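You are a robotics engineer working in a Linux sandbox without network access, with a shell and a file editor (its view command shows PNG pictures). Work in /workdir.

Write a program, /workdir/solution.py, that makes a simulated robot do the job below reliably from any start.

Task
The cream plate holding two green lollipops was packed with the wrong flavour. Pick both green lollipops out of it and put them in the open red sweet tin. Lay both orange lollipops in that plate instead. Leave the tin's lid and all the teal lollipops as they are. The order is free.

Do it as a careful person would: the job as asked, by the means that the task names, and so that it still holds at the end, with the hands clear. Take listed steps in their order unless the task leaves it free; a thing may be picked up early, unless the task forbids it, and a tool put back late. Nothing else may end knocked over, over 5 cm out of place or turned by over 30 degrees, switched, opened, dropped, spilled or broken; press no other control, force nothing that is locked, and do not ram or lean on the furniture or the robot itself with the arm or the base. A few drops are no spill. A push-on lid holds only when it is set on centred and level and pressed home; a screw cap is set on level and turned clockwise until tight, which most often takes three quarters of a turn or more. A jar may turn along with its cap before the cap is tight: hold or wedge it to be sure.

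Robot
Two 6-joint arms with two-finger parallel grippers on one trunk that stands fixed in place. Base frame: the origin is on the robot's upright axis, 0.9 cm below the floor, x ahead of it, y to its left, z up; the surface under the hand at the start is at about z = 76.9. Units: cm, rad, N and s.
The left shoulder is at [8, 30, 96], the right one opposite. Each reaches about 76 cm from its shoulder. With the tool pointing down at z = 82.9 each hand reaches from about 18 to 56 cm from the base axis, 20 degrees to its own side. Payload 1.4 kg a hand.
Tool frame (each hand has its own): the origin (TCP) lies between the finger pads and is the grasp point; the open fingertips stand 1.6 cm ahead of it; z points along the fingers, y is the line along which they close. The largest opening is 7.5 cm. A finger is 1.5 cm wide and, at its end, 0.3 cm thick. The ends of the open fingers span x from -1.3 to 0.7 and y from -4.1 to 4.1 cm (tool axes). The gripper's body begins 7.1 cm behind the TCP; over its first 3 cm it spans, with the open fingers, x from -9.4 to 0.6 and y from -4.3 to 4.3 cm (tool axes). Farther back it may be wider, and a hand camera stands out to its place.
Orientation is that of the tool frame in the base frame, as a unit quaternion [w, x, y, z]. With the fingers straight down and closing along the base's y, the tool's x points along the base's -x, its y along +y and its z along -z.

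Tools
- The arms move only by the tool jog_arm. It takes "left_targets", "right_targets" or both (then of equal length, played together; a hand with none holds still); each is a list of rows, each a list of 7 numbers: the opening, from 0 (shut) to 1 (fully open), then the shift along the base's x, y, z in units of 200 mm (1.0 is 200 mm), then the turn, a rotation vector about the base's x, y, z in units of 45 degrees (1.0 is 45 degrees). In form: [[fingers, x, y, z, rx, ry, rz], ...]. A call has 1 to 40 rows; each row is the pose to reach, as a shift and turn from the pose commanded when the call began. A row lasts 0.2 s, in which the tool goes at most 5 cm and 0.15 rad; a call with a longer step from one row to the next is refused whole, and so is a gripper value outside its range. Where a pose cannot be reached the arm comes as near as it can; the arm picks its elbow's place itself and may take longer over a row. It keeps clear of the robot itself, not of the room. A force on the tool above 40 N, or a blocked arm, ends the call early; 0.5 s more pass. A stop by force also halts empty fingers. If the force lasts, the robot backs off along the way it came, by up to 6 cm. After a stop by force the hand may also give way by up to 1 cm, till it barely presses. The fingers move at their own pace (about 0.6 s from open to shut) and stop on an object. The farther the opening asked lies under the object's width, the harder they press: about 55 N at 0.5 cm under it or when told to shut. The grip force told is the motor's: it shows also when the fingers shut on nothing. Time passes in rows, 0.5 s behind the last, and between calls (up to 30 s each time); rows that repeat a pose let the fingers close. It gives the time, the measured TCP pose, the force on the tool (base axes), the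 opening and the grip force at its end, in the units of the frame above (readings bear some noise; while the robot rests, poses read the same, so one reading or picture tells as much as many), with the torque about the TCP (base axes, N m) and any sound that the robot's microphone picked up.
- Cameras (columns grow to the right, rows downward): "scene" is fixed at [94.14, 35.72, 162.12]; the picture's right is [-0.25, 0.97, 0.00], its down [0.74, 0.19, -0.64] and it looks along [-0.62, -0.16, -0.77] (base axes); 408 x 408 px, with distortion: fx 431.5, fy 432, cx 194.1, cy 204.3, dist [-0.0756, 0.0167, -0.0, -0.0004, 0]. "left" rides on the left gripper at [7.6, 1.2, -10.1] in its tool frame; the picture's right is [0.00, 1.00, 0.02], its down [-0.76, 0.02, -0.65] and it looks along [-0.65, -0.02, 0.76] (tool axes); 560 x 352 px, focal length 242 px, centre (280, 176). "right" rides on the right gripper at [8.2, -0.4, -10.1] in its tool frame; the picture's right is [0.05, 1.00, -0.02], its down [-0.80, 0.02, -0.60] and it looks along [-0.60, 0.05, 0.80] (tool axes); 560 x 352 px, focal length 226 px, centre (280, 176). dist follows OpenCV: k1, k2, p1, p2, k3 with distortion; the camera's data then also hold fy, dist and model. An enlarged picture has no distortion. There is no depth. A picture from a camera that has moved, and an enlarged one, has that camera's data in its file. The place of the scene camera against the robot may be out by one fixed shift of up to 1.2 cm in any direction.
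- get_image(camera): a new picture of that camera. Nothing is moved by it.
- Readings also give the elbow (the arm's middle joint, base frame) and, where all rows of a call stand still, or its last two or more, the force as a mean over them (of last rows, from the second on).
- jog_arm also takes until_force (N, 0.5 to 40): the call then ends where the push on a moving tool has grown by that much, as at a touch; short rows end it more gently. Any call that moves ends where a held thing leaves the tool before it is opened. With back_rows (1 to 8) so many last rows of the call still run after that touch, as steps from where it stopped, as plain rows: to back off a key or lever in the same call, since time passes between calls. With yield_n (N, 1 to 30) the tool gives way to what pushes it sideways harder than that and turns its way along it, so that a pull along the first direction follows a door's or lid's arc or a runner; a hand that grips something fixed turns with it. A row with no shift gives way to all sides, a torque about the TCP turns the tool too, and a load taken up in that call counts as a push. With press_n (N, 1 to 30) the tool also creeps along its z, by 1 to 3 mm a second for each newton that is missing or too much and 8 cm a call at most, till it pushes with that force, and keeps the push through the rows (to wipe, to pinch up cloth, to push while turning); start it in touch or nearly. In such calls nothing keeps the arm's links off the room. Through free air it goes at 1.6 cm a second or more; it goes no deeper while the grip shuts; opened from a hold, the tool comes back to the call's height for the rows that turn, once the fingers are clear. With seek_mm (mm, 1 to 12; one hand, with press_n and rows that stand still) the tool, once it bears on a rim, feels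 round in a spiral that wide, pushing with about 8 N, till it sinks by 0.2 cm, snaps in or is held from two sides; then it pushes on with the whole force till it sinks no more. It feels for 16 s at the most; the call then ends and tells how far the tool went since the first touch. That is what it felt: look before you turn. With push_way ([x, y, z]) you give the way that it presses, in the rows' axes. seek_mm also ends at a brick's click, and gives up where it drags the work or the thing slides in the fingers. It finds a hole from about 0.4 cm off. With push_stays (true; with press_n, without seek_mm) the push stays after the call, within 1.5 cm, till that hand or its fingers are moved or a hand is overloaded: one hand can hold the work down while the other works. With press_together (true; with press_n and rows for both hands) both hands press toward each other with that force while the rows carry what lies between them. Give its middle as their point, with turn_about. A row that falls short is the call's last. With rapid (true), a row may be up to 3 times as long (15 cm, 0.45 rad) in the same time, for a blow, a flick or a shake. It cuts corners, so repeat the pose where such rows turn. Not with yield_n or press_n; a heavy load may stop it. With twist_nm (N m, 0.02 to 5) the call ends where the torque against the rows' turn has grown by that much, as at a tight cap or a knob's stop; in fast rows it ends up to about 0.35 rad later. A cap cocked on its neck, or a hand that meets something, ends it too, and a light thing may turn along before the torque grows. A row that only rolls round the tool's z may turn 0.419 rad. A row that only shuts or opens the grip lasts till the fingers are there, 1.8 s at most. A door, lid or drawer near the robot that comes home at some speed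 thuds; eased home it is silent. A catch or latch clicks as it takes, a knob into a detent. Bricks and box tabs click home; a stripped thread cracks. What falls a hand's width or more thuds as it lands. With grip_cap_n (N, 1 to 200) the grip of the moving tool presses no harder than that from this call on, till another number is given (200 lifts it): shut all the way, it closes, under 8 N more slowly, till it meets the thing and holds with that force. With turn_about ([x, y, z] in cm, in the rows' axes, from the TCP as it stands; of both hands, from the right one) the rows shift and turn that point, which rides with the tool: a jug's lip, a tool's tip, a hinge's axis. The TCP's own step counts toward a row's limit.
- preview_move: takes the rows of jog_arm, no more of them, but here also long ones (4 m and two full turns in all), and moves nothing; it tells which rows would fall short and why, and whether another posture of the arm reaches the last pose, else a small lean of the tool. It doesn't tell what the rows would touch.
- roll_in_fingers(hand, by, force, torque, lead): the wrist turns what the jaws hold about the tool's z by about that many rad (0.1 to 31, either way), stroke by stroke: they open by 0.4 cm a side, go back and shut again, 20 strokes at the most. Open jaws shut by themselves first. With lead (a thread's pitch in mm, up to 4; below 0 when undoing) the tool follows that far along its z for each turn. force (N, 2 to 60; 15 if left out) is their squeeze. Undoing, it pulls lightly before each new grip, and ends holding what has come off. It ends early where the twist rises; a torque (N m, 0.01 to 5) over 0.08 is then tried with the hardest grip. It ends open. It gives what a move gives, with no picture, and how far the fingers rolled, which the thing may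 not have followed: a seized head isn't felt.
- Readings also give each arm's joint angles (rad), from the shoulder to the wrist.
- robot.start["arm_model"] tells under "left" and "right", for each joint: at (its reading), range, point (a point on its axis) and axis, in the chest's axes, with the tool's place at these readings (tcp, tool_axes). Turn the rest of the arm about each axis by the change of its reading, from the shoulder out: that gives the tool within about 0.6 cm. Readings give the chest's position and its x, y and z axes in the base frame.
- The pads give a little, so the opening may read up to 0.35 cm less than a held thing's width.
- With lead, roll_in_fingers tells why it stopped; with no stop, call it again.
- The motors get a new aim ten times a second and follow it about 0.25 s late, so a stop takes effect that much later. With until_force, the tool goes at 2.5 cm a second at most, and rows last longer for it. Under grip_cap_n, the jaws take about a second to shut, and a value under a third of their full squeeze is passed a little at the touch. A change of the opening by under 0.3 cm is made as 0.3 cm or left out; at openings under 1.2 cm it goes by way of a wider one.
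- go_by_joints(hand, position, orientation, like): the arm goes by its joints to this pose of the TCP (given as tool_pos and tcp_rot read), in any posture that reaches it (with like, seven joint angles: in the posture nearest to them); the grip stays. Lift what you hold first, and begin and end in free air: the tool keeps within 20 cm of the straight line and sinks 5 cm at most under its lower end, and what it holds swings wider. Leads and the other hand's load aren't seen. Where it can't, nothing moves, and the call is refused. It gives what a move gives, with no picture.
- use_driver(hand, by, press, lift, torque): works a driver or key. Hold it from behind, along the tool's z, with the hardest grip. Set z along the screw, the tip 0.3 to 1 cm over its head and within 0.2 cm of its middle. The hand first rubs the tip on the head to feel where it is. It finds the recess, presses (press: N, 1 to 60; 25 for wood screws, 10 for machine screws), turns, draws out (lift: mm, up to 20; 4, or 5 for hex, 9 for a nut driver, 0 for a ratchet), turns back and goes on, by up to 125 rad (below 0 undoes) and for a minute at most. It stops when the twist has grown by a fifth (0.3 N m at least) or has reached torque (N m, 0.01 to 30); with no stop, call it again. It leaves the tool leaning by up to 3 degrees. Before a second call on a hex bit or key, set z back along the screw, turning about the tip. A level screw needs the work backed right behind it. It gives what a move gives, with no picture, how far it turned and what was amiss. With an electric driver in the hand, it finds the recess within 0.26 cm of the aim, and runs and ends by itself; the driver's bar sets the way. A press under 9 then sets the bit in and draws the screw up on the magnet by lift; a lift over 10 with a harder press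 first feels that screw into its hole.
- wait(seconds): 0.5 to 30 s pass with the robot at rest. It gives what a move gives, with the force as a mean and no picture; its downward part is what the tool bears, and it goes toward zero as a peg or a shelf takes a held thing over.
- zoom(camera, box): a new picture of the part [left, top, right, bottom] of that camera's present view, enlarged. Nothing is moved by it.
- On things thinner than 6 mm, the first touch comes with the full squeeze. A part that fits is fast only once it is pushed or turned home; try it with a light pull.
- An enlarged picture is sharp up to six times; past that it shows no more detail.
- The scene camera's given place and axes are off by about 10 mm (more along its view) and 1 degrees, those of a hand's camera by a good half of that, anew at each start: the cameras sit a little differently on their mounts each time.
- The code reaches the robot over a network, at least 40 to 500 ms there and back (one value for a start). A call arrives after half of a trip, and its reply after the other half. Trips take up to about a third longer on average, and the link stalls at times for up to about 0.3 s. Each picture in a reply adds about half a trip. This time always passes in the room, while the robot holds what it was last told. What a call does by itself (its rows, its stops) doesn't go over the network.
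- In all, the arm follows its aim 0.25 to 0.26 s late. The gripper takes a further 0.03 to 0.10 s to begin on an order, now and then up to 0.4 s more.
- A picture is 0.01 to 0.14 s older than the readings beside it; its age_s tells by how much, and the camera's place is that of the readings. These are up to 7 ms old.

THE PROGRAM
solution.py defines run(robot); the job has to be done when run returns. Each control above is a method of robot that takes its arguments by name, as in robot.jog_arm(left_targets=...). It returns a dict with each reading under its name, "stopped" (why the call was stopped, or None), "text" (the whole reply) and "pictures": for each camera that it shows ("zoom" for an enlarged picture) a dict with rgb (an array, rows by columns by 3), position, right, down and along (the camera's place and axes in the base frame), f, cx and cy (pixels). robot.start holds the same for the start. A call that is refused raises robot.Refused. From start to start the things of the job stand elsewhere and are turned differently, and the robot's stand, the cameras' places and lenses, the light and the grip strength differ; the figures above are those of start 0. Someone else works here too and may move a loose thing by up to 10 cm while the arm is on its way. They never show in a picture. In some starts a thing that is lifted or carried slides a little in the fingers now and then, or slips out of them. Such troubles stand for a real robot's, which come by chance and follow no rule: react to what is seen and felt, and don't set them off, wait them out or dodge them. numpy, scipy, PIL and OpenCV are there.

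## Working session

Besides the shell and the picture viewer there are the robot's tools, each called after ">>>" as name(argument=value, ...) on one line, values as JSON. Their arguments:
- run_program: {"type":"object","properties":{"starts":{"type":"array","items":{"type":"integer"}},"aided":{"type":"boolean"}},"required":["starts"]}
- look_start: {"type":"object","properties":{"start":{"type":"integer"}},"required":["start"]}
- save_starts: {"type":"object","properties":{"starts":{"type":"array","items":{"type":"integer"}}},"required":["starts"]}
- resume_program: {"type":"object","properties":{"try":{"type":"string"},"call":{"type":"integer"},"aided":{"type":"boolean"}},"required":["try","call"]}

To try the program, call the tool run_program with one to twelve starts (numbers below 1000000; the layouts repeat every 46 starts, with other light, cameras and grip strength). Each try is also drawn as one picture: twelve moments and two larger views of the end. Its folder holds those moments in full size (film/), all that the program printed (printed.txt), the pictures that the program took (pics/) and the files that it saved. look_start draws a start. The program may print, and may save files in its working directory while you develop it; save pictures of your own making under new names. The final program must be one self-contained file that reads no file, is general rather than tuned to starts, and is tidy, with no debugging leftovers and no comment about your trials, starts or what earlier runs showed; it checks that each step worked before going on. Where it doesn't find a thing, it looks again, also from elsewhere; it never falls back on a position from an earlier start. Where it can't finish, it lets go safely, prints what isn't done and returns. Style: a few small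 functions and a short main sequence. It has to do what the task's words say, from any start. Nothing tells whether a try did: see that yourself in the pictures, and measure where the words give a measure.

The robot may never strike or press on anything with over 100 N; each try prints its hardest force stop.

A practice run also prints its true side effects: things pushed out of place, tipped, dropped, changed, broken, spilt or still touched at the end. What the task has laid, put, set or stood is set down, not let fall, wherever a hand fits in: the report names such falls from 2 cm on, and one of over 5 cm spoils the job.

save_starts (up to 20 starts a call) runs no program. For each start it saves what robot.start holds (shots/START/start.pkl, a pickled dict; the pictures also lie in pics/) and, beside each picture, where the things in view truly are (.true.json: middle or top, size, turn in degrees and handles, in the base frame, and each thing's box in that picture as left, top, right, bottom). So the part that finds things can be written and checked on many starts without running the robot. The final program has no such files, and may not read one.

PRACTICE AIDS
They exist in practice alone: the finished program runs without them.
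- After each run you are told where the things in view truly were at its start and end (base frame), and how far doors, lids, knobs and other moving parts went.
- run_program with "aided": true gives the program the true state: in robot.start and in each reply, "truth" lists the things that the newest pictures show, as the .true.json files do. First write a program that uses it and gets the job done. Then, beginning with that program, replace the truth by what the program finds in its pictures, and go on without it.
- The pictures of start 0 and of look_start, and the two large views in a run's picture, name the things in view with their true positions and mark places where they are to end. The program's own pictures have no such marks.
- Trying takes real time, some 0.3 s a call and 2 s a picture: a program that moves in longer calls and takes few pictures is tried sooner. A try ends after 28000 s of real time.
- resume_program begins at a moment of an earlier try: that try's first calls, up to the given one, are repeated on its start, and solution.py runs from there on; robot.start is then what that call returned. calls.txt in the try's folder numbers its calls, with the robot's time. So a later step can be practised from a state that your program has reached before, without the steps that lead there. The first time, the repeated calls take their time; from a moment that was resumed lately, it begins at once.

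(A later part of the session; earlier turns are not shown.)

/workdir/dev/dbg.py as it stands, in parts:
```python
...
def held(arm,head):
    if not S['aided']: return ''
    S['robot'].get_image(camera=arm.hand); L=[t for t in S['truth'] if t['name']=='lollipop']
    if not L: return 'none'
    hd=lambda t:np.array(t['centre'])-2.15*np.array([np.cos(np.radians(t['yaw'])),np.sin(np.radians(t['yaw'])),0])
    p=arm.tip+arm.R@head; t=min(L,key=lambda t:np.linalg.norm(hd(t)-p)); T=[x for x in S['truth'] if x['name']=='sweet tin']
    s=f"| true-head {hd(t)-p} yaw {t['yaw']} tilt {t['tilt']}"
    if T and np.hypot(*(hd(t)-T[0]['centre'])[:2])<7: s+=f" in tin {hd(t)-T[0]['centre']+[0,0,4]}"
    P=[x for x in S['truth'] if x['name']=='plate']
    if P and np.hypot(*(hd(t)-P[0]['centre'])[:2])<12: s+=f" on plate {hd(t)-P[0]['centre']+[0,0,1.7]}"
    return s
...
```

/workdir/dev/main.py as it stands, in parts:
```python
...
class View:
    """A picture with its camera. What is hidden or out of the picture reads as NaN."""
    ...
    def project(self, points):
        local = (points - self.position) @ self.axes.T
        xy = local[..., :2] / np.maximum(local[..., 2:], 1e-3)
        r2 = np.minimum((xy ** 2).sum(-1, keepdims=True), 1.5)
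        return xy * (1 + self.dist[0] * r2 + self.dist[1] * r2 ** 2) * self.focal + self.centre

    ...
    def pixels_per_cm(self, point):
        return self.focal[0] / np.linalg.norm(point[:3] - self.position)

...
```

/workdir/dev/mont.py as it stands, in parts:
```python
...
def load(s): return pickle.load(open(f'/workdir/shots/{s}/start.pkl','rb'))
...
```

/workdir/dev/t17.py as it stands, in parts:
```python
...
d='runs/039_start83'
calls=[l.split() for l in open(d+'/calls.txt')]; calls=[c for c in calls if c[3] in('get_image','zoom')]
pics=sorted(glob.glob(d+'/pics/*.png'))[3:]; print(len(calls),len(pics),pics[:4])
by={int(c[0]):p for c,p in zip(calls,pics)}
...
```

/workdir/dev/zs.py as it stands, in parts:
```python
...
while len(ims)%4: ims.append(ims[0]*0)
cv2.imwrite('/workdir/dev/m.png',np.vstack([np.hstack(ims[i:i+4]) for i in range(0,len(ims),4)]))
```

View /workdir/dev/ends.png

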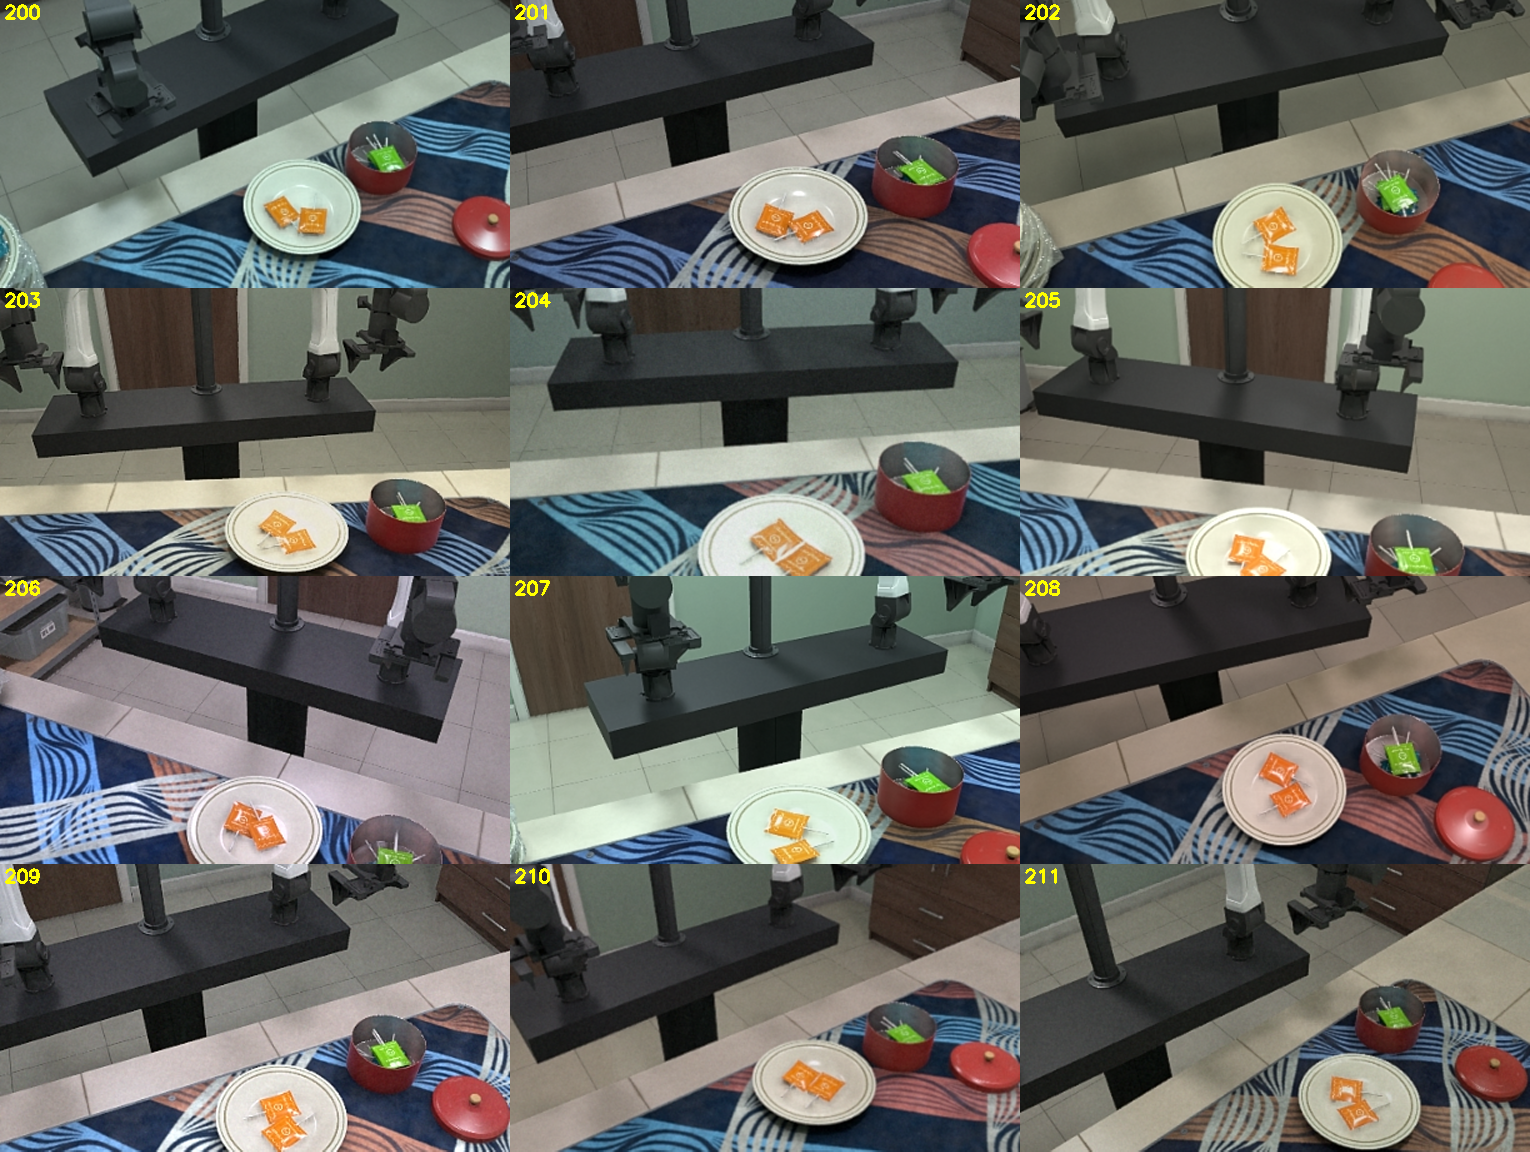

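View /workdir/runs/042_start205/film.png

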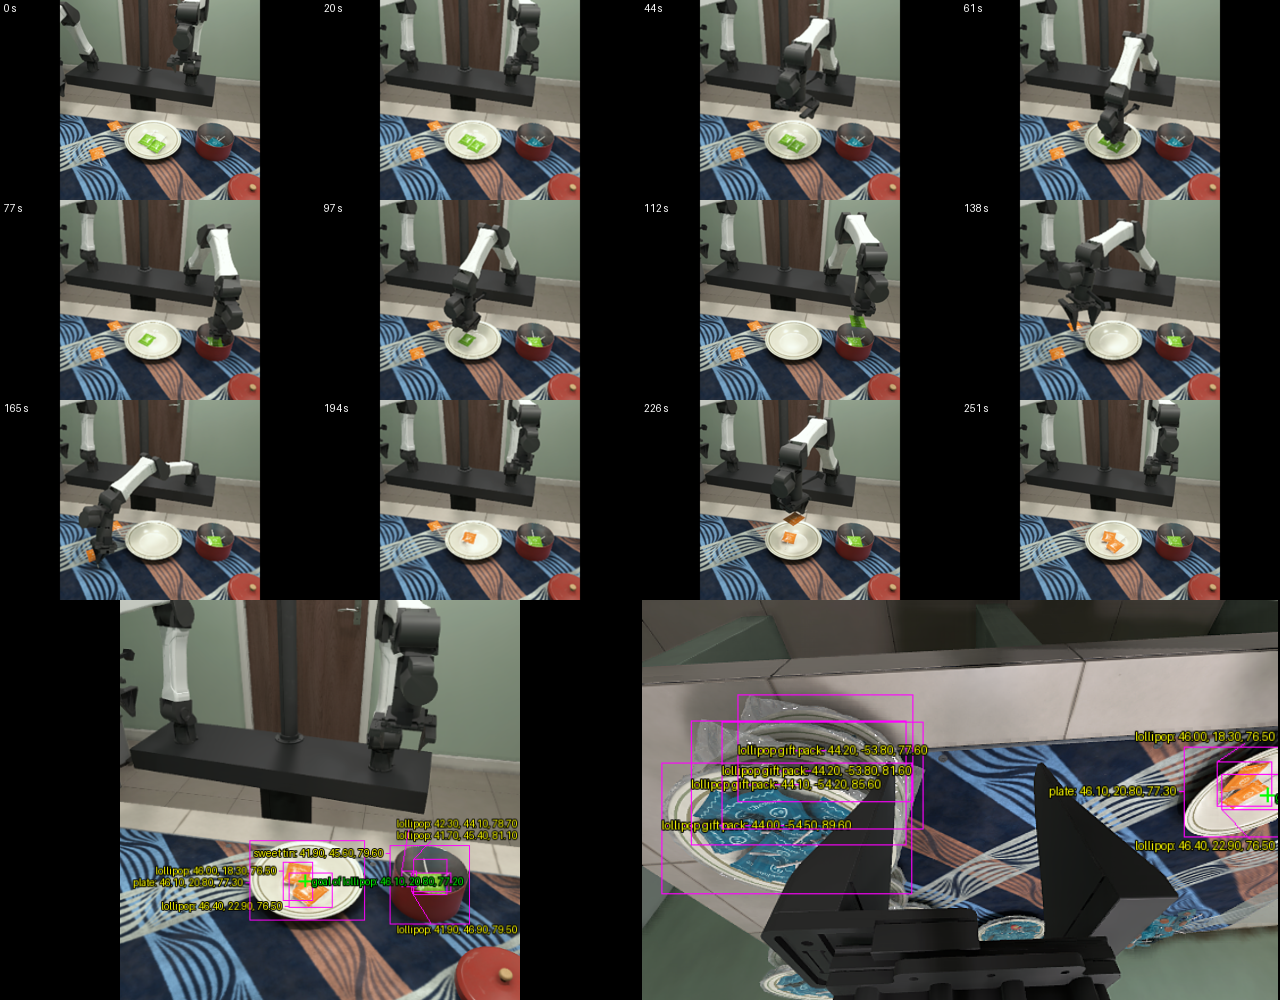

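>>> run_program(starts=[212,213,214,215,216,217,218,219,220,221,222,223])

```text
start 212: the program ran to its end; ended at 369 s after 327 calls; force stops 0; side effects: none; picture: runs/043_start212/film.png
truly, at the start (base frame, cm): lollipop middle [56.2, 6.9, 77.1], turned 86.0 degrees; tin top [49.3, 24.6, 76.4], turned -84.0 degrees; lollipop middle [62.0, 7.1, 77.1], turned 97.0 degrees; lollipop middle [47.5, -19.1, 76.4], turned -100.0 degrees; plate middle [59.1, 5.7, 77.7], turned 5.0 degrees; lollipop middle [59.8, -20.7, 76.4], turned -91.0 degrees; sweet tin middle [49.3, 24.6, 80.0], turned -84.0 degrees; lollipop middle [49.3, 25.9, 80.0], turned 146.0 degrees; lollipop middle [49.7, 23.2, 79.2], turned -129.0 degrees; lollipop middle [49.0, 25.3, 78.4], turned 166.0 degrees; lollipop gift pack middle [53.0, -69.4, 82.0], turned 1.0 degrees; lollipop gift pack middle [53.2, -70.1, 90.0], turned 6.0 degrees; lollipop gift pack middle [53.1, -69.8, 86.0], turned -169.0 degrees; lollipop gift pack middle [53.0, -69.4, 78.0], turned -169.0 degrees
truly, at the end (base frame, cm): lollipop middle [49.0, 24.4, 81.6], turned -171.0 degrees; tin top [49.3, 24.6, 76.4], turned -84.0 degrees; lollipop middle [47.9, 24.7, 80.8], turned -171.0 degrees; lollipop middle [57.5, 3.2, 77.0], turned 133.0 degrees; plate middle [59.9, 4.4, 77.7], turned -4.0 degrees; lollipop middle [62.5, 4.6, 77.0], turned -76.0 degrees; sweet tin middle [49.3, 24.6, 80.0], turned -84.0 degrees; lollipop middle [49.8, 25.9, 80.0], turned 144.0 degrees; lollipop middle [50.2, 23.0, 79.2], turned -131.0 degrees; lollipop middle [49.4, 25.2, 78.4], turned 165.0 degrees; lollipop middle [49.4, 23.7, 77.6], turned -150.0 degrees; lollipop middle [49.0, 24.5, 76.8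], turned -174.0 degrees
Done.

start 213: the program ran to its end; ended at 254 s after 228 calls; force stops 0; side effects: none; picture: runs/043_start213/film.png
truly, at the start (base frame, cm): lollipop middle [42.3, 14.3, 77.3], turned 71.0 degrees; tin top [45.3, 39.3, 76.7], turned -93.0 degrees; lollipop middle [46.7, 11.8, 77.2], turned 70.0 degrees; lollipop middle [37.5, -10.8, 76.7], turned 16.0 degrees; plate middle [44.6, 12.4, 78.0], turned -20.0 degrees; lollipop middle [50.8, -9.5, 76.7], turned -23.0 degrees; lollipop middle [45.5, 40.6, 80.3], turned 137.0 degrees; sweet tin middle [45.3, 39.3, 80.3], turned -93.0 degrees; lollipop middle [45.5, 37.8, 79.5], turned -138.0 degrees; lollipop middle [45.1, 40.0, 78.7], turned 157.0 degrees; lollipop middle [45.1, 38.4, 77.9], turned -158.0 degrees; lollipop middle [45.0, 39.3, 77.1], turned 177.0 degrees; lollipop gift pack middle [35.2, -67.6, 82.3], turned -13.0 degrees; lollipop gift pack middle [35.2, -68.4, 90.3], turned -8.0 degrees; lollipop gift pack middle [35.2, -68.1, 86.3], turned 177.0 degrees; lollipop gift pack middle [35.2, -67.6, 78.3], turned 177.0 degrees
truly, at the end (base frame, cm): lollipop middle [45.1, 39.2, 81.1], turned 178.0 degrees; tin top [45.3, 39.3, 76.7], turned -93.0 degrees; lollipop middle [45.3, 39.4, 81.9], turned 180.0 degrees; lollipop middle [42.3, 10.2, 77.3], turned -61.0 degrees; plate middle [43.8, 12.4, 78.0], turned -14.0 degrees; lollipop middle [46.5, 12.6, 77.2], turned -64.0 degrees; sweet tin middle [45.3, 39.3, 80.3], turned -93.0 degrees; lollipop middle [45.5, 40.6, 80.3], turned 137.0 degrees; lollipop middle [45.5, 37.8, 79.5], turned -138.0 degrees; lollipop middle [45.1, 40.0, 78.7], turned 157.0 degrees; lollipop middle [45.1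, 38.4, 77.9], turned -158.0 degrees; lollipop middle [45.0, 39.3, 77.1], turned 177.0 degrees; lollipop gift pack middle [35.2, -68.4, 90.3], turned -8.0 degrees; lollipop gift pack middle [35.2, -68.1, 86.3], turned 177.0 degrees; lollipop gift pack middle [35.2, -67.6, 82.3], turned -13.0 degrees; lollipop gift pack middle [35.2, -67.6, 78.3], turned 177.0 degrees
Done.

start 214: the program ran to its end; ended at 578 s after 394 calls; force stops 0; side effects: none; picture: runs/043_start214/film.png
truly, at the start (base frame, cm): lollipop middle [63.1, 1.4, 76.9], turned -27.0 degrees; tin top [60.3, 23.9, 76.2], turned -93.0 degrees; lollipop middle [61.1, -3.4, 76.9], turned -22.0 degrees; lollipop middle [51.9, -19.8, 76.2], turned 59.0 degrees; plate middle [60.7, -0.4, 77.5], turned -112.0 degrees; lollipop middle [69.1, -23.6, 76.2], turned -16.0 degrees; sweet tin middle [60.3, 23.9, 79.8], turned -93.0 degrees; lollipop middle [60.5, 25.2, 79.8], turned 137.0 degrees; lollipop middle [60.5, 22.5, 79.0], turned -138.0 degrees; lollipop middle [60.1, 24.6, 78.2], turned 157.0 degrees
truly, at the end (base frame, cm): lollipop middle [59.5, 21.0, 80.2], turned -174.0 degrees; tin top [60.3, 23.9, 76.2], turned -93.0 degrees; lollipop middle [60.4, 23.6, 80.7], turned 172.0 degrees; lollipop middle [58.7, -2.7, 76.9], turned 143.0 degrees; plate middle [61.4, -0.3, 77.5], turned -113.0 degrees; lollipop middle [62.2, 1.2, 76.7], turned -27.0 degrees; lollipop gift pack middle [36.4, -69.4, 89.8], turned -50.0 degrees; lollipop gift pack middle [37.0, -69.2, 85.8], turned 135.0 degrees; lollipop gift pack middle [37.6, -68.9, 81.8], turned -55.0 degrees; lollipop gift pack middle [37.8, -68.9, 77.8], turned 135.0 degrees; sweet tin middle [60.3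, 23.9, 79.8], turned -93.0 degrees
Done.

start 215: the program ran to its end; ended at 421 s after 297 calls; force stops 0; side effects: none; picture: runs/043_start215/film.png
truly, at the start (base frame, cm): lollipop middle [48.6, 1.4, 76.6], turned -12.0 degrees; tin top [43.4, 20.5, 76.0], turned -91.0 degrees; lollipop middle [47.6, -3.8, 76.6], turned -11.0 degrees; lollipop middle [37.9, -23.2, 76.0], turned 97.0 degrees; plate middle [46.6, -0.9, 77.3], turned -101.0 degrees; lollipop middle [51.0, -22.4, 76.0], turned -113.0 degrees; lollipop middle [43.6, 21.9, 79.6], turned 139.0 degrees; sweet tin middle [43.4, 20.5, 79.6], turned -91.0 degrees; lollipop middle [43.7, 19.1, 78.8], turned -136.0 degrees; lollipop middle [43.2, 21.2, 78.0], turned 159.0 degrees; lollipop middle [43.3, 19.7, 77.2], turned -156.0 degrees; lollipop gift pack middle [35.8, -59.2, 89.6], turned 1.0 degrees
truly, at the end (base frame, cm): lollipop middle [43.1, 20.4, 80.3], turned -178.0 degrees; tin top [43.4, 20.5, 76.0], turned -91.0 degrees; lollipop middle [43.0, 20.4, 81.1], turned -179.0 degrees; lollipop middle [43.5, -3.0, 76.6], turned 123.0 degrees; plate middle [46.6, -1.5, 77.3], turned -104.0 degrees; lollipop middle [46.7, 1.3, 76.5], turned 160.0 degrees; lollipop gift pack middle [35.8, -59.2, 89.6], turned 1.0 degrees; lollipop gift pack middle [35.8, -58.9, 85.6], turned -174.0 degrees; lollipop gift pack middle [35.7, -58.5, 81.6], turned -4.0 degrees; sweet tin middle [43.4, 20.5, 79.6], turned -91.0 degrees; lollipop middle [43.6, 21.8, 79.5], turned 139.0 degrees; lollipop gift pack middle [35.7, -58.4, 77.6], turned -174.0 degrees; lollipop middle [43.7, 19.1, 78.7], turned -136.0 degrees; lollipop middle [43.2, 21.2, 77.9], turned 159.0 degrees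; lollipop middle [43.3, 19.7, 77.1], turned -156.0 degrees; lollipop middle [43.1, 20.5, 76.3], turned 179.0 degrees
Done.

start 216: the program ran to its end; ended at 498 s after 390 calls; force stops 0; side effects: none; picture: runs/043_start216/film.png
truly, at the start (base frame, cm): lollipop middle [55.9, -2.7, 77.5], turned 98.0 degrees; tin top [50.1, 17.6, 76.8], turned -86.0 degrees; lollipop middle [61.2, -2.9, 77.3], turned 94.0 degrees; lollipop middle [52.5, -32.3, 76.8], turned 23.0 degrees; plate middle [58.7, -3.7, 78.1], turned 9.0 degrees; lollipop middle [64.9, -27.4, 76.8], turned -105.0 degrees; lollipop middle [50.2, 18.9, 80.4], turned 144.0 degrees; sweet tin middle [50.1, 17.6, 80.4], turned -86.0 degrees; lollipop middle [50.5, 16.1, 79.6], turned -131.0 degrees; lollipop middle [49.8, 18.3, 78.8], turned 164.0 degrees; lollipop middle [50.0, 16.7, 78.0], turned -151.0 degrees; lollipop middle [49.8, 17.6, 77.2], turned -176.0 degrees
truly, at the end (base frame, cm): lollipop middle [50.7, 17.7, 82.0], turned -179.0 degrees; tin top [50.1, 17.6, 76.8], turned -86.0 degrees; lollipop middle [49.9, 18.2, 81.2], turned 155.0 degrees; lollipop middle [56.4, -5.0, 77.4], turned 137.0 degrees; plate middle [59.2, -3.3, 78.1], turned 9.0 degrees; lollipop middle [59.8, -1.5, 77.3], turned -15.0 degrees; lollipop gift pack middle [45.8, -63.1, 90.4], turned 8.0 degrees; lollipop gift pack middle [45.7, -62.8, 86.4], turned -167.0 degrees; sweet tin middle [50.1, 17.6, 80.4], turned -86.0 degrees; lollipop gift pack middle [45.6, -62.4, 82.4], turned 3.0 degrees; lollipop middle [50.4, 18.8, 80.4], turned 145.0 degrees; lollipop middle [50.8, 16.1, 79.6], turned -130.0 degrees; lollipop middle [50.0, 18.2, 78.8], turned 165.0 degrees;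 lollipop middle [50.1, 16.6, 78.0], turned -151.0 degrees; lollipop middle [49.8, 17.5, 77.2], turned -176.0 degrees; lollipop gift pack middle [45.6, -62.3, 78.4], turned -167.0 degrees
Done.

start 217: the program ran to its end; ended at 342 s after 214 calls; force stops 0; side effects: none; picture: runs/043_start217/film.png
truly, at the start (base frame, cm): lollipop middle [58.8, -15.6, 76.7], turned 86.0 degrees; tin top [49.4, 7.0, 76.1], turned -94.0 degrees; lollipop middle [64.0, -15.9, 76.7], turned 87.0 degrees; lollipop middle [43.7, -41.7, 76.1], turned -176.0 degrees; plate middle [61.3, -17.3, 77.4], turned -3.0 degrees; lollipop middle [56.2, -41.1, 76.1], turned -105.0 degrees; sweet tin middle [49.4, 7.0, 79.7], turned -94.0 degrees; lollipop middle [49.6, 8.3, 79.7], turned 136.0 degrees; lollipop middle [49.5, 5.5, 78.9], turned -139.0 degrees; lollipop middle [49.2, 7.7, 78.1], turned 156.0 degrees; lollipop middle [49.2, 6.1, 77.3], turned -159.0 degrees
truly, at the end (base frame, cm): lollipop middle [49.5, 7.7, 80.5], turned 175.0 degrees; lollipop middle [49.9, 7.5, 81.3], turned 168.0 degrees; lollipop middle [64.2, -18.9, 76.6], turned -106.0 degrees; plate middle [61.8, -17.2, 77.4], turned -5.0 degrees; lollipop middle [58.6, -18.3, 76.7], turned -78.0 degrees; lollipop gift pack middle [34.5, -76.6, 89.7], turned 4.0 degrees; sweet tin middle [49.4, 7.0, 79.7], turned -94.0 degrees; lollipop gift pack middle [34.5, -76.3, 85.7], turned -171.0 degrees; lollipop middle [49.5, 8.2, 79.7], turned 144.0 degrees
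Done.

start 218: the program ran to its end; ended at 334 s after 292 calls; force stops 0; side effects: none; picture: runs/043_start218/film.png
truly, at the start (base frame, cm): lollipop middle [54.0, 23.6, 77.5], turned 11.0 degrees; tin top [40.2, 38.6, 76.9], turned -85.0 degrees; lollipop middle [55.1, 18.5, 77.5], turned 12.0 degrees; lollipop middle [37.1, -11.2, 76.9], turned 99.0 degrees; plate middle [53.1, 20.8, 78.2], turned -79.0 degrees; lollipop middle [49.7, -16.6, 76.9], turned 94.0 degrees; lollipop gift pack middle [41.4, -51.3, 82.5], turned -3.0 degrees; lollipop gift pack middle [41.5, -52.0, 90.5], turned 2.0 degrees; lollipop gift pack middle [41.5, -51.7, 86.5], turned -173.0 degrees; lollipop gift pack middle [41.4, -51.2, 78.5], turned -173.0 degrees; lollipop middle [40.2, 39.9, 80.5], turned 145.0 degrees; sweet tin middle [40.2, 38.6, 80.5], turned -85.0 degrees; lollipop middle [40.6, 37.2, 79.7], turned -130.0 degrees; lollipop middle [39.9, 39.3, 78.9], turned 165.0 degrees; lollipop middle [40.1, 37.7, 78.1], turned -150.0 degrees; lollipop middle [39.9, 38.6, 77.3], turned -175.0 degrees
truly, at the end (base frame, cm): lollipop middle [39.9, 38.8, 81.2], turned -170.0 degrees; tin top [40.2, 38.6, 76.9], turned -85.0 degrees; lollipop middle [39.9, 38.4, 82.0], turned -170.0 degrees; lollipop middle [50.7, 22.3, 77.5], turned 80.0 degrees; plate middle [53.8, 20.8, 78.2], turned -80.0 degrees; lollipop middle [56.0, 21.7, 77.3], turned 90.0 degrees; lollipop gift pack middle [41.5, -52.0, 90.5], turned 2.0 degrees; lollipop middle [40.2, 39.9, 80.4], turned 145.0 degrees; sweet tin middle [40.2, 38.6, 80.5], turned -85.0 degrees; lollipop gift pack middle [41.5, -51.7, 86.5], turned -173.0 degrees; lollipop middle [40.6, 37.2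, 79.6], turned -130.0 degrees; lollipop gift pack middle [41.4, -51.3, 82.5], turned -3.0 degrees; lollipop gift pack middle [41.4, -51.2, 78.5], turned -173.0 degrees
Done.

start 219: the program ran to its end; ended at 291 s after 238 calls; force stops 0; side effects: none; picture: runs/043_start219/film.png
truly, at the start (base frame, cm): lollipop middle [48.4, -16.4, 77.3], turned 179.0 degrees; tin top [52.6, 10.1, 76.7], turned -96.0 degrees; lollipop middle [47.8, -11.3, 77.3], turned -174.0 degrees; lollipop middle [38.2, -38.4, 76.7], turned -95.0 degrees; plate middle [49.6, -13.6, 78.0], turned 96.0 degrees; lollipop middle [60.8, -36.2, 76.7], turned 60.0 degrees; sweet tin middle [52.6, 10.1, 80.3], turned -96.0 degrees; lollipop middle [52.9, 11.4, 80.3], turned 134.0 degrees; lollipop middle [52.7, 8.6, 79.5], turned -141.0 degrees
truly, at the end (base frame, cm): lollipop middle [51.2, 9.6, 81.8], turned -172.0 degrees; tin top [52.6, 10.1, 76.7], turned -96.0 degrees; lollipop middle [51.2, 10.1, 81.0], turned 178.0 degrees; lollipop middle [51.4, -12.2, 77.2], turned -38.0 degrees; plate middle [49.5, -13.7, 78.0], turned 95.0 degrees; lollipop middle [49.2, -16.2, 77.4], turned 3.0 degrees; lollipop gift pack middle [37.6, -73.6, 90.3], turned 2.0 degrees; lollipop gift pack middle [37.6, -73.3, 86.3], turned -173.0 degrees; lollipop gift pack middle [37.5, -72.9, 82.3], turned -3.0 degrees; sweet tin middle [52.6, 10.1, 80.3], turned -96.0 degrees; lollipop middle [52.7, 11.4, 80.2], turned 134.0 degrees
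Done.

start 220: the program ran to its end; ended at 332 s after 293 calls; force stops 0; side effects: none; picture: runs/043_start220/film.png
truly, at the start (base frame, cm): lollipop middle [50.2, 12.2, 76.4], turned 4.0 degrees; tin top [46.0, 31.2, 75.8], turned -90.0 degrees; lollipop middle [50.7, 7.0, 76.4], turned 5.0 degrees; lollipop middle [41.2, -14.8, 75.8], turned 89.0 degrees; plate middle [49.0, 9.5, 77.1], turned -85.0 degrees; lollipop middle [62.6, -9.8, 75.8], turned 161.0 degrees; sweet tin middle [46.0, 31.2, 79.4], turned -90.0 degrees; lollipop middle [46.1, 32.5, 79.4], turned 140.0 degrees; lollipop middle [46.2, 29.7, 78.6], turned -135.0 degrees; lollipop middle [45.8, 31.9, 77.8], turned 160.0 degrees
truly, at the end (base frame, cm): lollipop middle [45.4, 31.4, 81.0], turned 177.0 degrees; tin top [46.0, 31.2, 75.8], turned -90.0 degrees; lollipop middle [45.4, 31.2, 80.2], turned 178.0 degrees; lollipop middle [46.7, 6.5, 76.5], turned 149.0 degrees; plate middle [49.2, 9.4, 77.1], turned -86.0 degrees; lollipop middle [47.7, 10.9, 76.3], turned -166.0 degrees; lollipop gift pack middle [34.7, -62.7, 89.4], turned -12.0 degrees; sweet tin middle [46.0, 31.2, 79.4], turned -90.0 degrees; lollipop middle [46.1, 32.5, 79.4], turned 140.0 degrees; lollipop gift pack middle [35.0, -62.4, 85.4], turned 173.0 degrees; lollipop middle [46.2, 29.8, 78.6], turned -135.0 degrees; lollipop middle [45.8, 31.9, 77.8], turned 160.0 degrees; lollipop middle [45.8, 30.3, 77.0], turned -155.0 degrees; lollipop gift pack middle [35.2, -61.9, 81.4], turned -17.0 degrees; lollipop middle [45.6, 31.2, 76.2], turned -180.0 degrees; lollipop gift pack middle [35.4, -61.9, 77.4], turned 173.0 degrees
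Done.

start 221: the program ran to its end; ended at 1061 s after 722 calls; force stops 0; side effects: none; picture: runs/043_start221/film.png
truly, at the start (base frame, cm): lollipop middle [62.8, 0.0, 78.0], turned 8.0 degrees; tin top [64.1, 20.3, 77.3], turned -93.0 degrees; lollipop middle [64.5, -4.5, 77.9], turned 15.0 degrees; lollipop middle [55.5, -37.2, 77.3], turned -90.0 degrees; plate middle [62.4, -2.3, 78.6], turned -75.0 degrees; lollipop middle [66.2, -21.2, 77.3], turned -128.0 degrees; sweet tin middle [64.1, 20.3, 80.9], turned -93.0 degrees; lollipop middle [64.3, 21.6, 80.9], turned 137.0 degrees; lollipop gift pack middle [67.0, -63.9, 90.9], turned -13.0 degrees; lollipop gift pack middle [66.2, -64.1, 82.9], turned 152.0 degrees; lollipop gift pack middle [67.3, -63.1, 94.9], turned 160.0 degrees; lollipop gift pack middle [67.0, -64.2, 86.9], turned 172.0 degrees; lollipop gift pack middle [65.3, -64.9, 78.9], turned 162.0 degrees
truly, at the end (base frame, cm): lollipop middle [63.7, 20.7, 82.5], turned -160.0 degrees; lollipop middle [63.6, 20.6, 81.7], turned -172.0 degrees; lollipop middle [60.3, -5.7, 78.4], turned -62.0 degrees; plate middle [61.9, -4.3, 78.6], turned -85.0 degrees; lollipop middle [60.1, -3.9, 77.8], turned -124.0 degrees; lollipop gift pack middle [35.3, -75.7, 90.9], turned -48.0 degrees; lollipop gift pack middle [35.6, -75.5, 86.9], turned 137.0 degrees; lollipop gift pack middle [35.9, -75.2, 82.9], turned -53.0 degrees
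Done.

start 222: the program ran to its end; ended at 589 s after 412 calls; force stops 0; side effects: none; picture: runs/043_start222/film.png
truly, at the start (base frame, cm): lollipop middle [54.5, 12.7, 77.2], turned -14.0 degrees; lollipop middle [53.3, 7.6, 77.2], turned -13.0 degrees; lollipop middle [54.1, -16.3, 76.6], turned 43.0 degrees; plate middle [52.4, 10.5, 77.9], turned -103.0 degrees; lollipop middle [66.0, -14.7, 76.6], turned 99.0 degrees; lollipop gift pack middle [41.7, -67.3, 86.2], turned 124.0 degrees; lollipop gift pack middle [42.1, -67.0, 82.2], turned -66.0 degrees; lollipop gift pack middle [42.1, -67.0, 78.2], turned 124.0 degrees; sweet tin middle [51.3, 33.7, 80.2], turned -91.0 degrees; lollipop middle [51.5, 35.0, 80.2], turned 139.0 degrees; lollipop middle [51.6, 32.3, 79.4], turned -136.0 degrees; lollipop middle [51.1, 34.4, 78.6], turned 159.0 degrees; lollipop gift pack middle [72.3, -59.8, 98.1], turned 27.0 degrees; lollipop gift pack middle [72.5, -60.2, 94.1], turned -165.0 degrees; lollipop gift pack middle [72.8, -61.1, 90.1], turned 22.0 degrees
truly, at the end (base frame, cm): lollipop middle [50.5, 33.6, 81.7], turned 172.0 degrees; tin top [51.3, 33.7, 76.6], turned -91.0 degrees; lollipop middle [50.3, 33.9, 80.9], turned 161.0 degrees; lollipop middle [49.9, 9.1, 77.0], turned 123.0 degrees; plate middle [52.3, 9.8, 77.9], turned -104.0 degrees; lollipop middle [54.4, 11.6, 77.2], turned 130.0 degrees; sweet tin middle [51.3, 33.7, 80.2], turned -91.0 degrees; lollipop middle [51.5, 35.1, 80.1], turned 139.0 degrees; lollipop middle [51.6, 32.3, 79.3], turned -136.0 degrees; lollipop middle [51.1, 34.4, 78.5], turned 159.0 degrees; lollipop middle [51.2, 32.9, 77.7], turned -156.0 degrees; lollipop gift pack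 middle [41.5, -67.5, 90.2], turned -61.0 degrees; lollipop middle [51.0, 33.7, 76.9], turned 179.0 degrees; lollipop gift pack middle [41.7, -67.3, 86.2], turned 124.0 degrees; lollipop gift pack middle [42.1, -67.0, 82.2], turned -66.0 degrees; lollipop gift pack middle [42.1, -67.0, 78.2], turned 124.0 degrees
Done.

start 223: the program ran to its end; ended at 766 s after 487 calls; force stops 0; side effects: none; picture: runs/043_start223/film.png
truly, at the start (base frame, cm): lollipop middle [50.4, 26.1, 77.2], turned 5.0 degrees; tin top [45.1, 46.4, 76.7], turned -93.0 degrees; lollipop middle [50.3, 20.4, 77.4], turned -6.0 degrees; lollipop middle [38.9, -2.2, 76.7], turned -86.0 degrees; plate middle [49.7, 23.3, 78.0], turned -91.0 degrees; lollipop middle [46.4, -12.9, 76.7], turned -88.0 degrees; lollipop gift pack middle [34.2, -62.4, 82.3], turned -13.0 degrees; lollipop gift pack middle [34.2, -62.3, 78.3], turned 177.0 degrees; lollipop middle [45.3, 47.7, 80.3], turned 137.0 degrees; sweet tin middle [45.1, 46.4, 80.3], turned -93.0 degrees; lollipop middle [45.3, 44.9, 79.5], turned -138.0 degrees; lollipop middle [44.9, 47.1, 78.7], turned 157.0 degrees; lollipop middle [44.9, 45.5, 77.9], turned -158.0 degrees; lollipop gift pack middle [61.3, -61.2, 90.3], turned 2.0 degrees; lollipop gift pack middle [61.3, -61.5, 86.3], turned -173.0 degrees; lollipop gift pack middle [60.5, -61.6, 82.3], turned 167.0 degrees
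truly, at the end (base frame, cm): lollipop middle [44.7, 46.3, 81.9], turned 177.0 degrees; lollipop middle [45.0, 46.7, 81.1], turned 176.0 degrees; lollipop middle [48.0, 15.5, 79.4], turned -77.0 degrees; plate middle [51.3, 23.0, 78.0], turned -106.0 degrees; lollipop middle [49.5, 22.5, 77.2], turned 114.0 degrees; lollipop gift pack middle [34.1, -63.1, 90.3], turned -8.0 degrees; sweet tin middle [45.1, 46.4, 80.3], turned -93.0 degrees; lollipop middle [45.4, 47.6, 80.3], turned 137.0 degrees; lollipop gift pack middle [34.1, -62.8, 86.3], turned 177.0 degrees; lollipop middle [45.3, 44.9, 79.5], turned -138.0 degrees; lollipop gift pack middle [34.2, -62.4, 82.3], turned -13.0 degrees; lollipop gift pack middle [34.2, -62.3, 78.3], turned 177.0 degrees; lollipop gift pack middle [61.4, -59.8, 98.3], turned 7.0 degrees
Not done: not both orange lollipops are in the plate.
```

```bash
cd /workdir && cat > dev/scenes.py <<'P'
import sys,glob,json,cv2,numpy as np
# scenes.py run x y half t0 t1 [camera]
sys.path.insert(0,'/workdir/dev'); import main as M
d=sys.argv[1]; x,y,half,t0,t1=map(float,sys.argv[2:7]); cam=sys.argv[7] if len(sys.argv)>7 else 'scene'
calls=[l.split() for l in open(d+'/calls.txt')]; calls=[c for c in calls if c[3] in('get_image','zoom')]
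pics=sorted(glob.glob(d+'/pics/*.png'),key=lambda p:int(p.split('/')[-1].split('_')[0]))[3:]; L=[]
for c,p in zip(calls,pics):
    if not t0<=float(c[1])<=t1: continue
    im=cv2.imread(p); j=json.load(open(p[:-3]+'json'))
    if cam=='scene' and 'scene' in p:
        v=M.View(dict(j,rgb=im)); P=np.array([x,y,77.]); u=v.project(P); h=half*v.pixels_per_cm(P)
        im=cv2.resize(cv2.getRectSubPix(im,(int(2*h),int(2*h*166/264)),tuple(map(float,u))),(264,166),interpolation=cv2.INTER_CUBIC)
    elif cam=='hand' and ('left' in p or 'right' in p): im=cv2.resize(im,(264,166),interpolation=cv2.INTER_AREA)
    else: continue
    cv2.putText(im,f'{c[0]}: {c[1]} '+p.split('_')[-1][0],(2,12),0,0.45,(0,255,255),1); L.append(im)
print(len(L)); L=L[:36]
while len(L)%6: L.append(0*L[0])
cv2.imwrite('/workdir/dev/m.png',np.vstack([np.hstack(L[i:i+6]) for i in range(0,len(L),6)]))
P
python3 dev/scenes.py runs/043_start223 48 12 32 300 800
```

```text
22
```

View /workdir/dev/m.png

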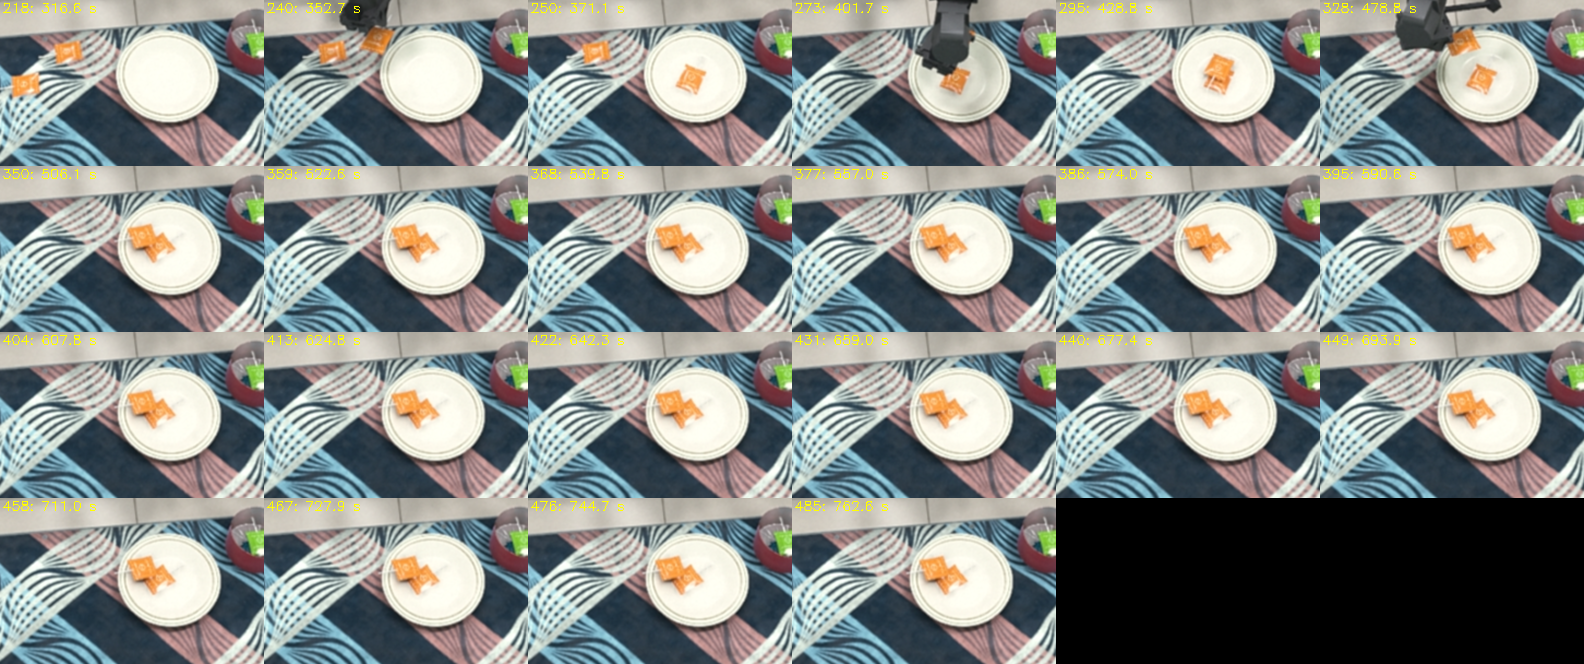

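```bash
cd /workdir && python3 dev/scenes.py runs/043_start223 48 12 32 316 560 hand; sed -n '270,298p;325,360p' runs/043_start223/calls.txt | tr '\n' ';'; cat dev/replay.py
```

```text
14
270 397.3 s jog_arm;271 398.9 s jog_arm;272 401.4 s jog_arm;273 401.7 s get_image;274 403.3 s jog_arm;275 404.8 s jog_arm;276 405.9 s jog_arm;277 407.1 s jog_arm;278 408.1 s jog_arm;279 409.2 s jog_arm;280 410.2 s jog_arm;281 411.3 s jog_arm;282 412.3 s jog_arm;283 413.4 s jog_arm;284 414.4 s jog_arm;285 415.5 s jog_arm;286 416.5 s jog_arm;287 417.5 s jog_arm;288 418.6 s jog_arm;289 419.7 s jog_arm;290 420.9 s jog_arm;291 422.7 s jog_arm;292 424.0 s jog_arm;293 426.8 s jog_arm;294 428.5 s jog_arm;295 428.8 s get_image;296 430.5 s zoom;297 431.6 s zoom;298 436.1 s jog_arm;325 474.4 s jog_arm;326 476.0 s jog_arm;327 478.5 s jog_arm;328 478.8 s get_image;329 480.4 s jog_arm;330 481.8 s jog_arm;331 482.9 s jog_arm;332 483.9 s jog_arm;333 485.0 s jog_arm;334 486.0 s jog_arm;335 487.1 s jog_arm;336 488.1 s jog_arm;337 489.2 s jog_arm;338 490.2 s jog_arm;339 491.2 s jog_arm;340 492.3 s jog_arm;341 493.3 s jog_arm;342 494.4 s jog_arm;343 495.4 s jog_arm;344 496.4 s jog_arm;345 497.7 s jog_arm;346 499.5 s jog_arm;347 500.9 s jog_arm;348 504.1 s jog_arm;349 505.7 s jog_arm;350 506.1 s get_image;351 507.7 s zoom;352 508.8 s zoom;353 513.5 s jog_arm;354 514.7 s jog_arm;355 515.1 s get_image;356 517.5 s jog_arm;357 521.0 s jog_arm;358 522.2 s jog_arm;359 522.6 s get_image;360 524.2 s zoom;"""Rebuilds hand views of a run: yields (name, t, hand, view, tip, R, logline)"""
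import sys,glob,json,re,cv2,numpy as np
sys.path.insert(0,'/workdir/dev'); import main as M, truth, dbg
from scipy.spatial.transform import Rotation as Ro
dbg.say=lambda *a:None; dbg.fit=lambda *a:None
def pic(f):
    p=json.load(open(f[:-3]+'json')); p['rgb']=cv2.imread(f)[...,::-1]; return p
def views(d):
    s=int(d.split('start')[-1]); st=truth.load(s); out=[]
    calls=[l.split() for l in open(d+'/calls.txt')]
    times=[float(c[1]) for c in calls if len(c)>3 and c[3] in('get_image','zoom')]
    fs=sorted(glob.glob(d+'/pics/*.png'),key=lambda f:int(f.split('/')[-1].split('_')[0])); fs=[f for f in fs if not f.split('/')[-1].startswith('000_')]
    assert len(fs)==len(times),(len(fs),len(times))
    for hand in('left','right'):
        v0=M.View(st['pictures'][hand]); R0=Ro.from_quat(np.roll(st[hand+'_tcp_rot'],-1)).as_matrix(); tip0=st[hand+'_tool_pos']+R0@M.TIP
        mine=[(f,t) for f,t in zip(fs,times) if f.endswith(hand+'.png')]
        def pose(v):
            Q=Ro.from_matrix(v.axes.T@v0.axes).as_matrix(); return v.position+Q@(tip0-v0.position),Q@R0
        v=M.View(pic(mine[0][0])); shut=cv2.dilate(M.finger_mask(v,pose(v)[0]).astype(np.uint8),np.ones((7,7)))>0
        v=M.View(pic(mine[1][0])); tip,R=pose(v); err=M.camera_error(v,M.finger_mask(v,tip),tip,R)
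        for f,t in mine[2:]:
            p=pic(f); tip,R=pose(M.View(p)); out.append((f,t,hand,M.View(p,R@err,shut),tip,R))
    return sorted(out,key=lambda o:o[1])
def held(d):
    V=views(d); lean=colour=None; used=set()
    for l in open(d+'/log.txt'):
        w=l.split()
        if w[1]=='plan': colour=w[2]; lean=M.LEANS[int(re.search(r"', (\d+), '",l).group(1))]
        if w[1] in('lifted','over','down','aim','again') and 'lifted 0.0 ' not in l:
            c=[o for o in V if abs(o[1]-float(w[0]))<1.3 and o[0] not in used]
            if c:
                o=c[0]; used.add(o[0]); m=re.search(r'tilt (\d+)',l)
                yield w[1],colour,lean,int(m.group(1)) if m else None,o
```

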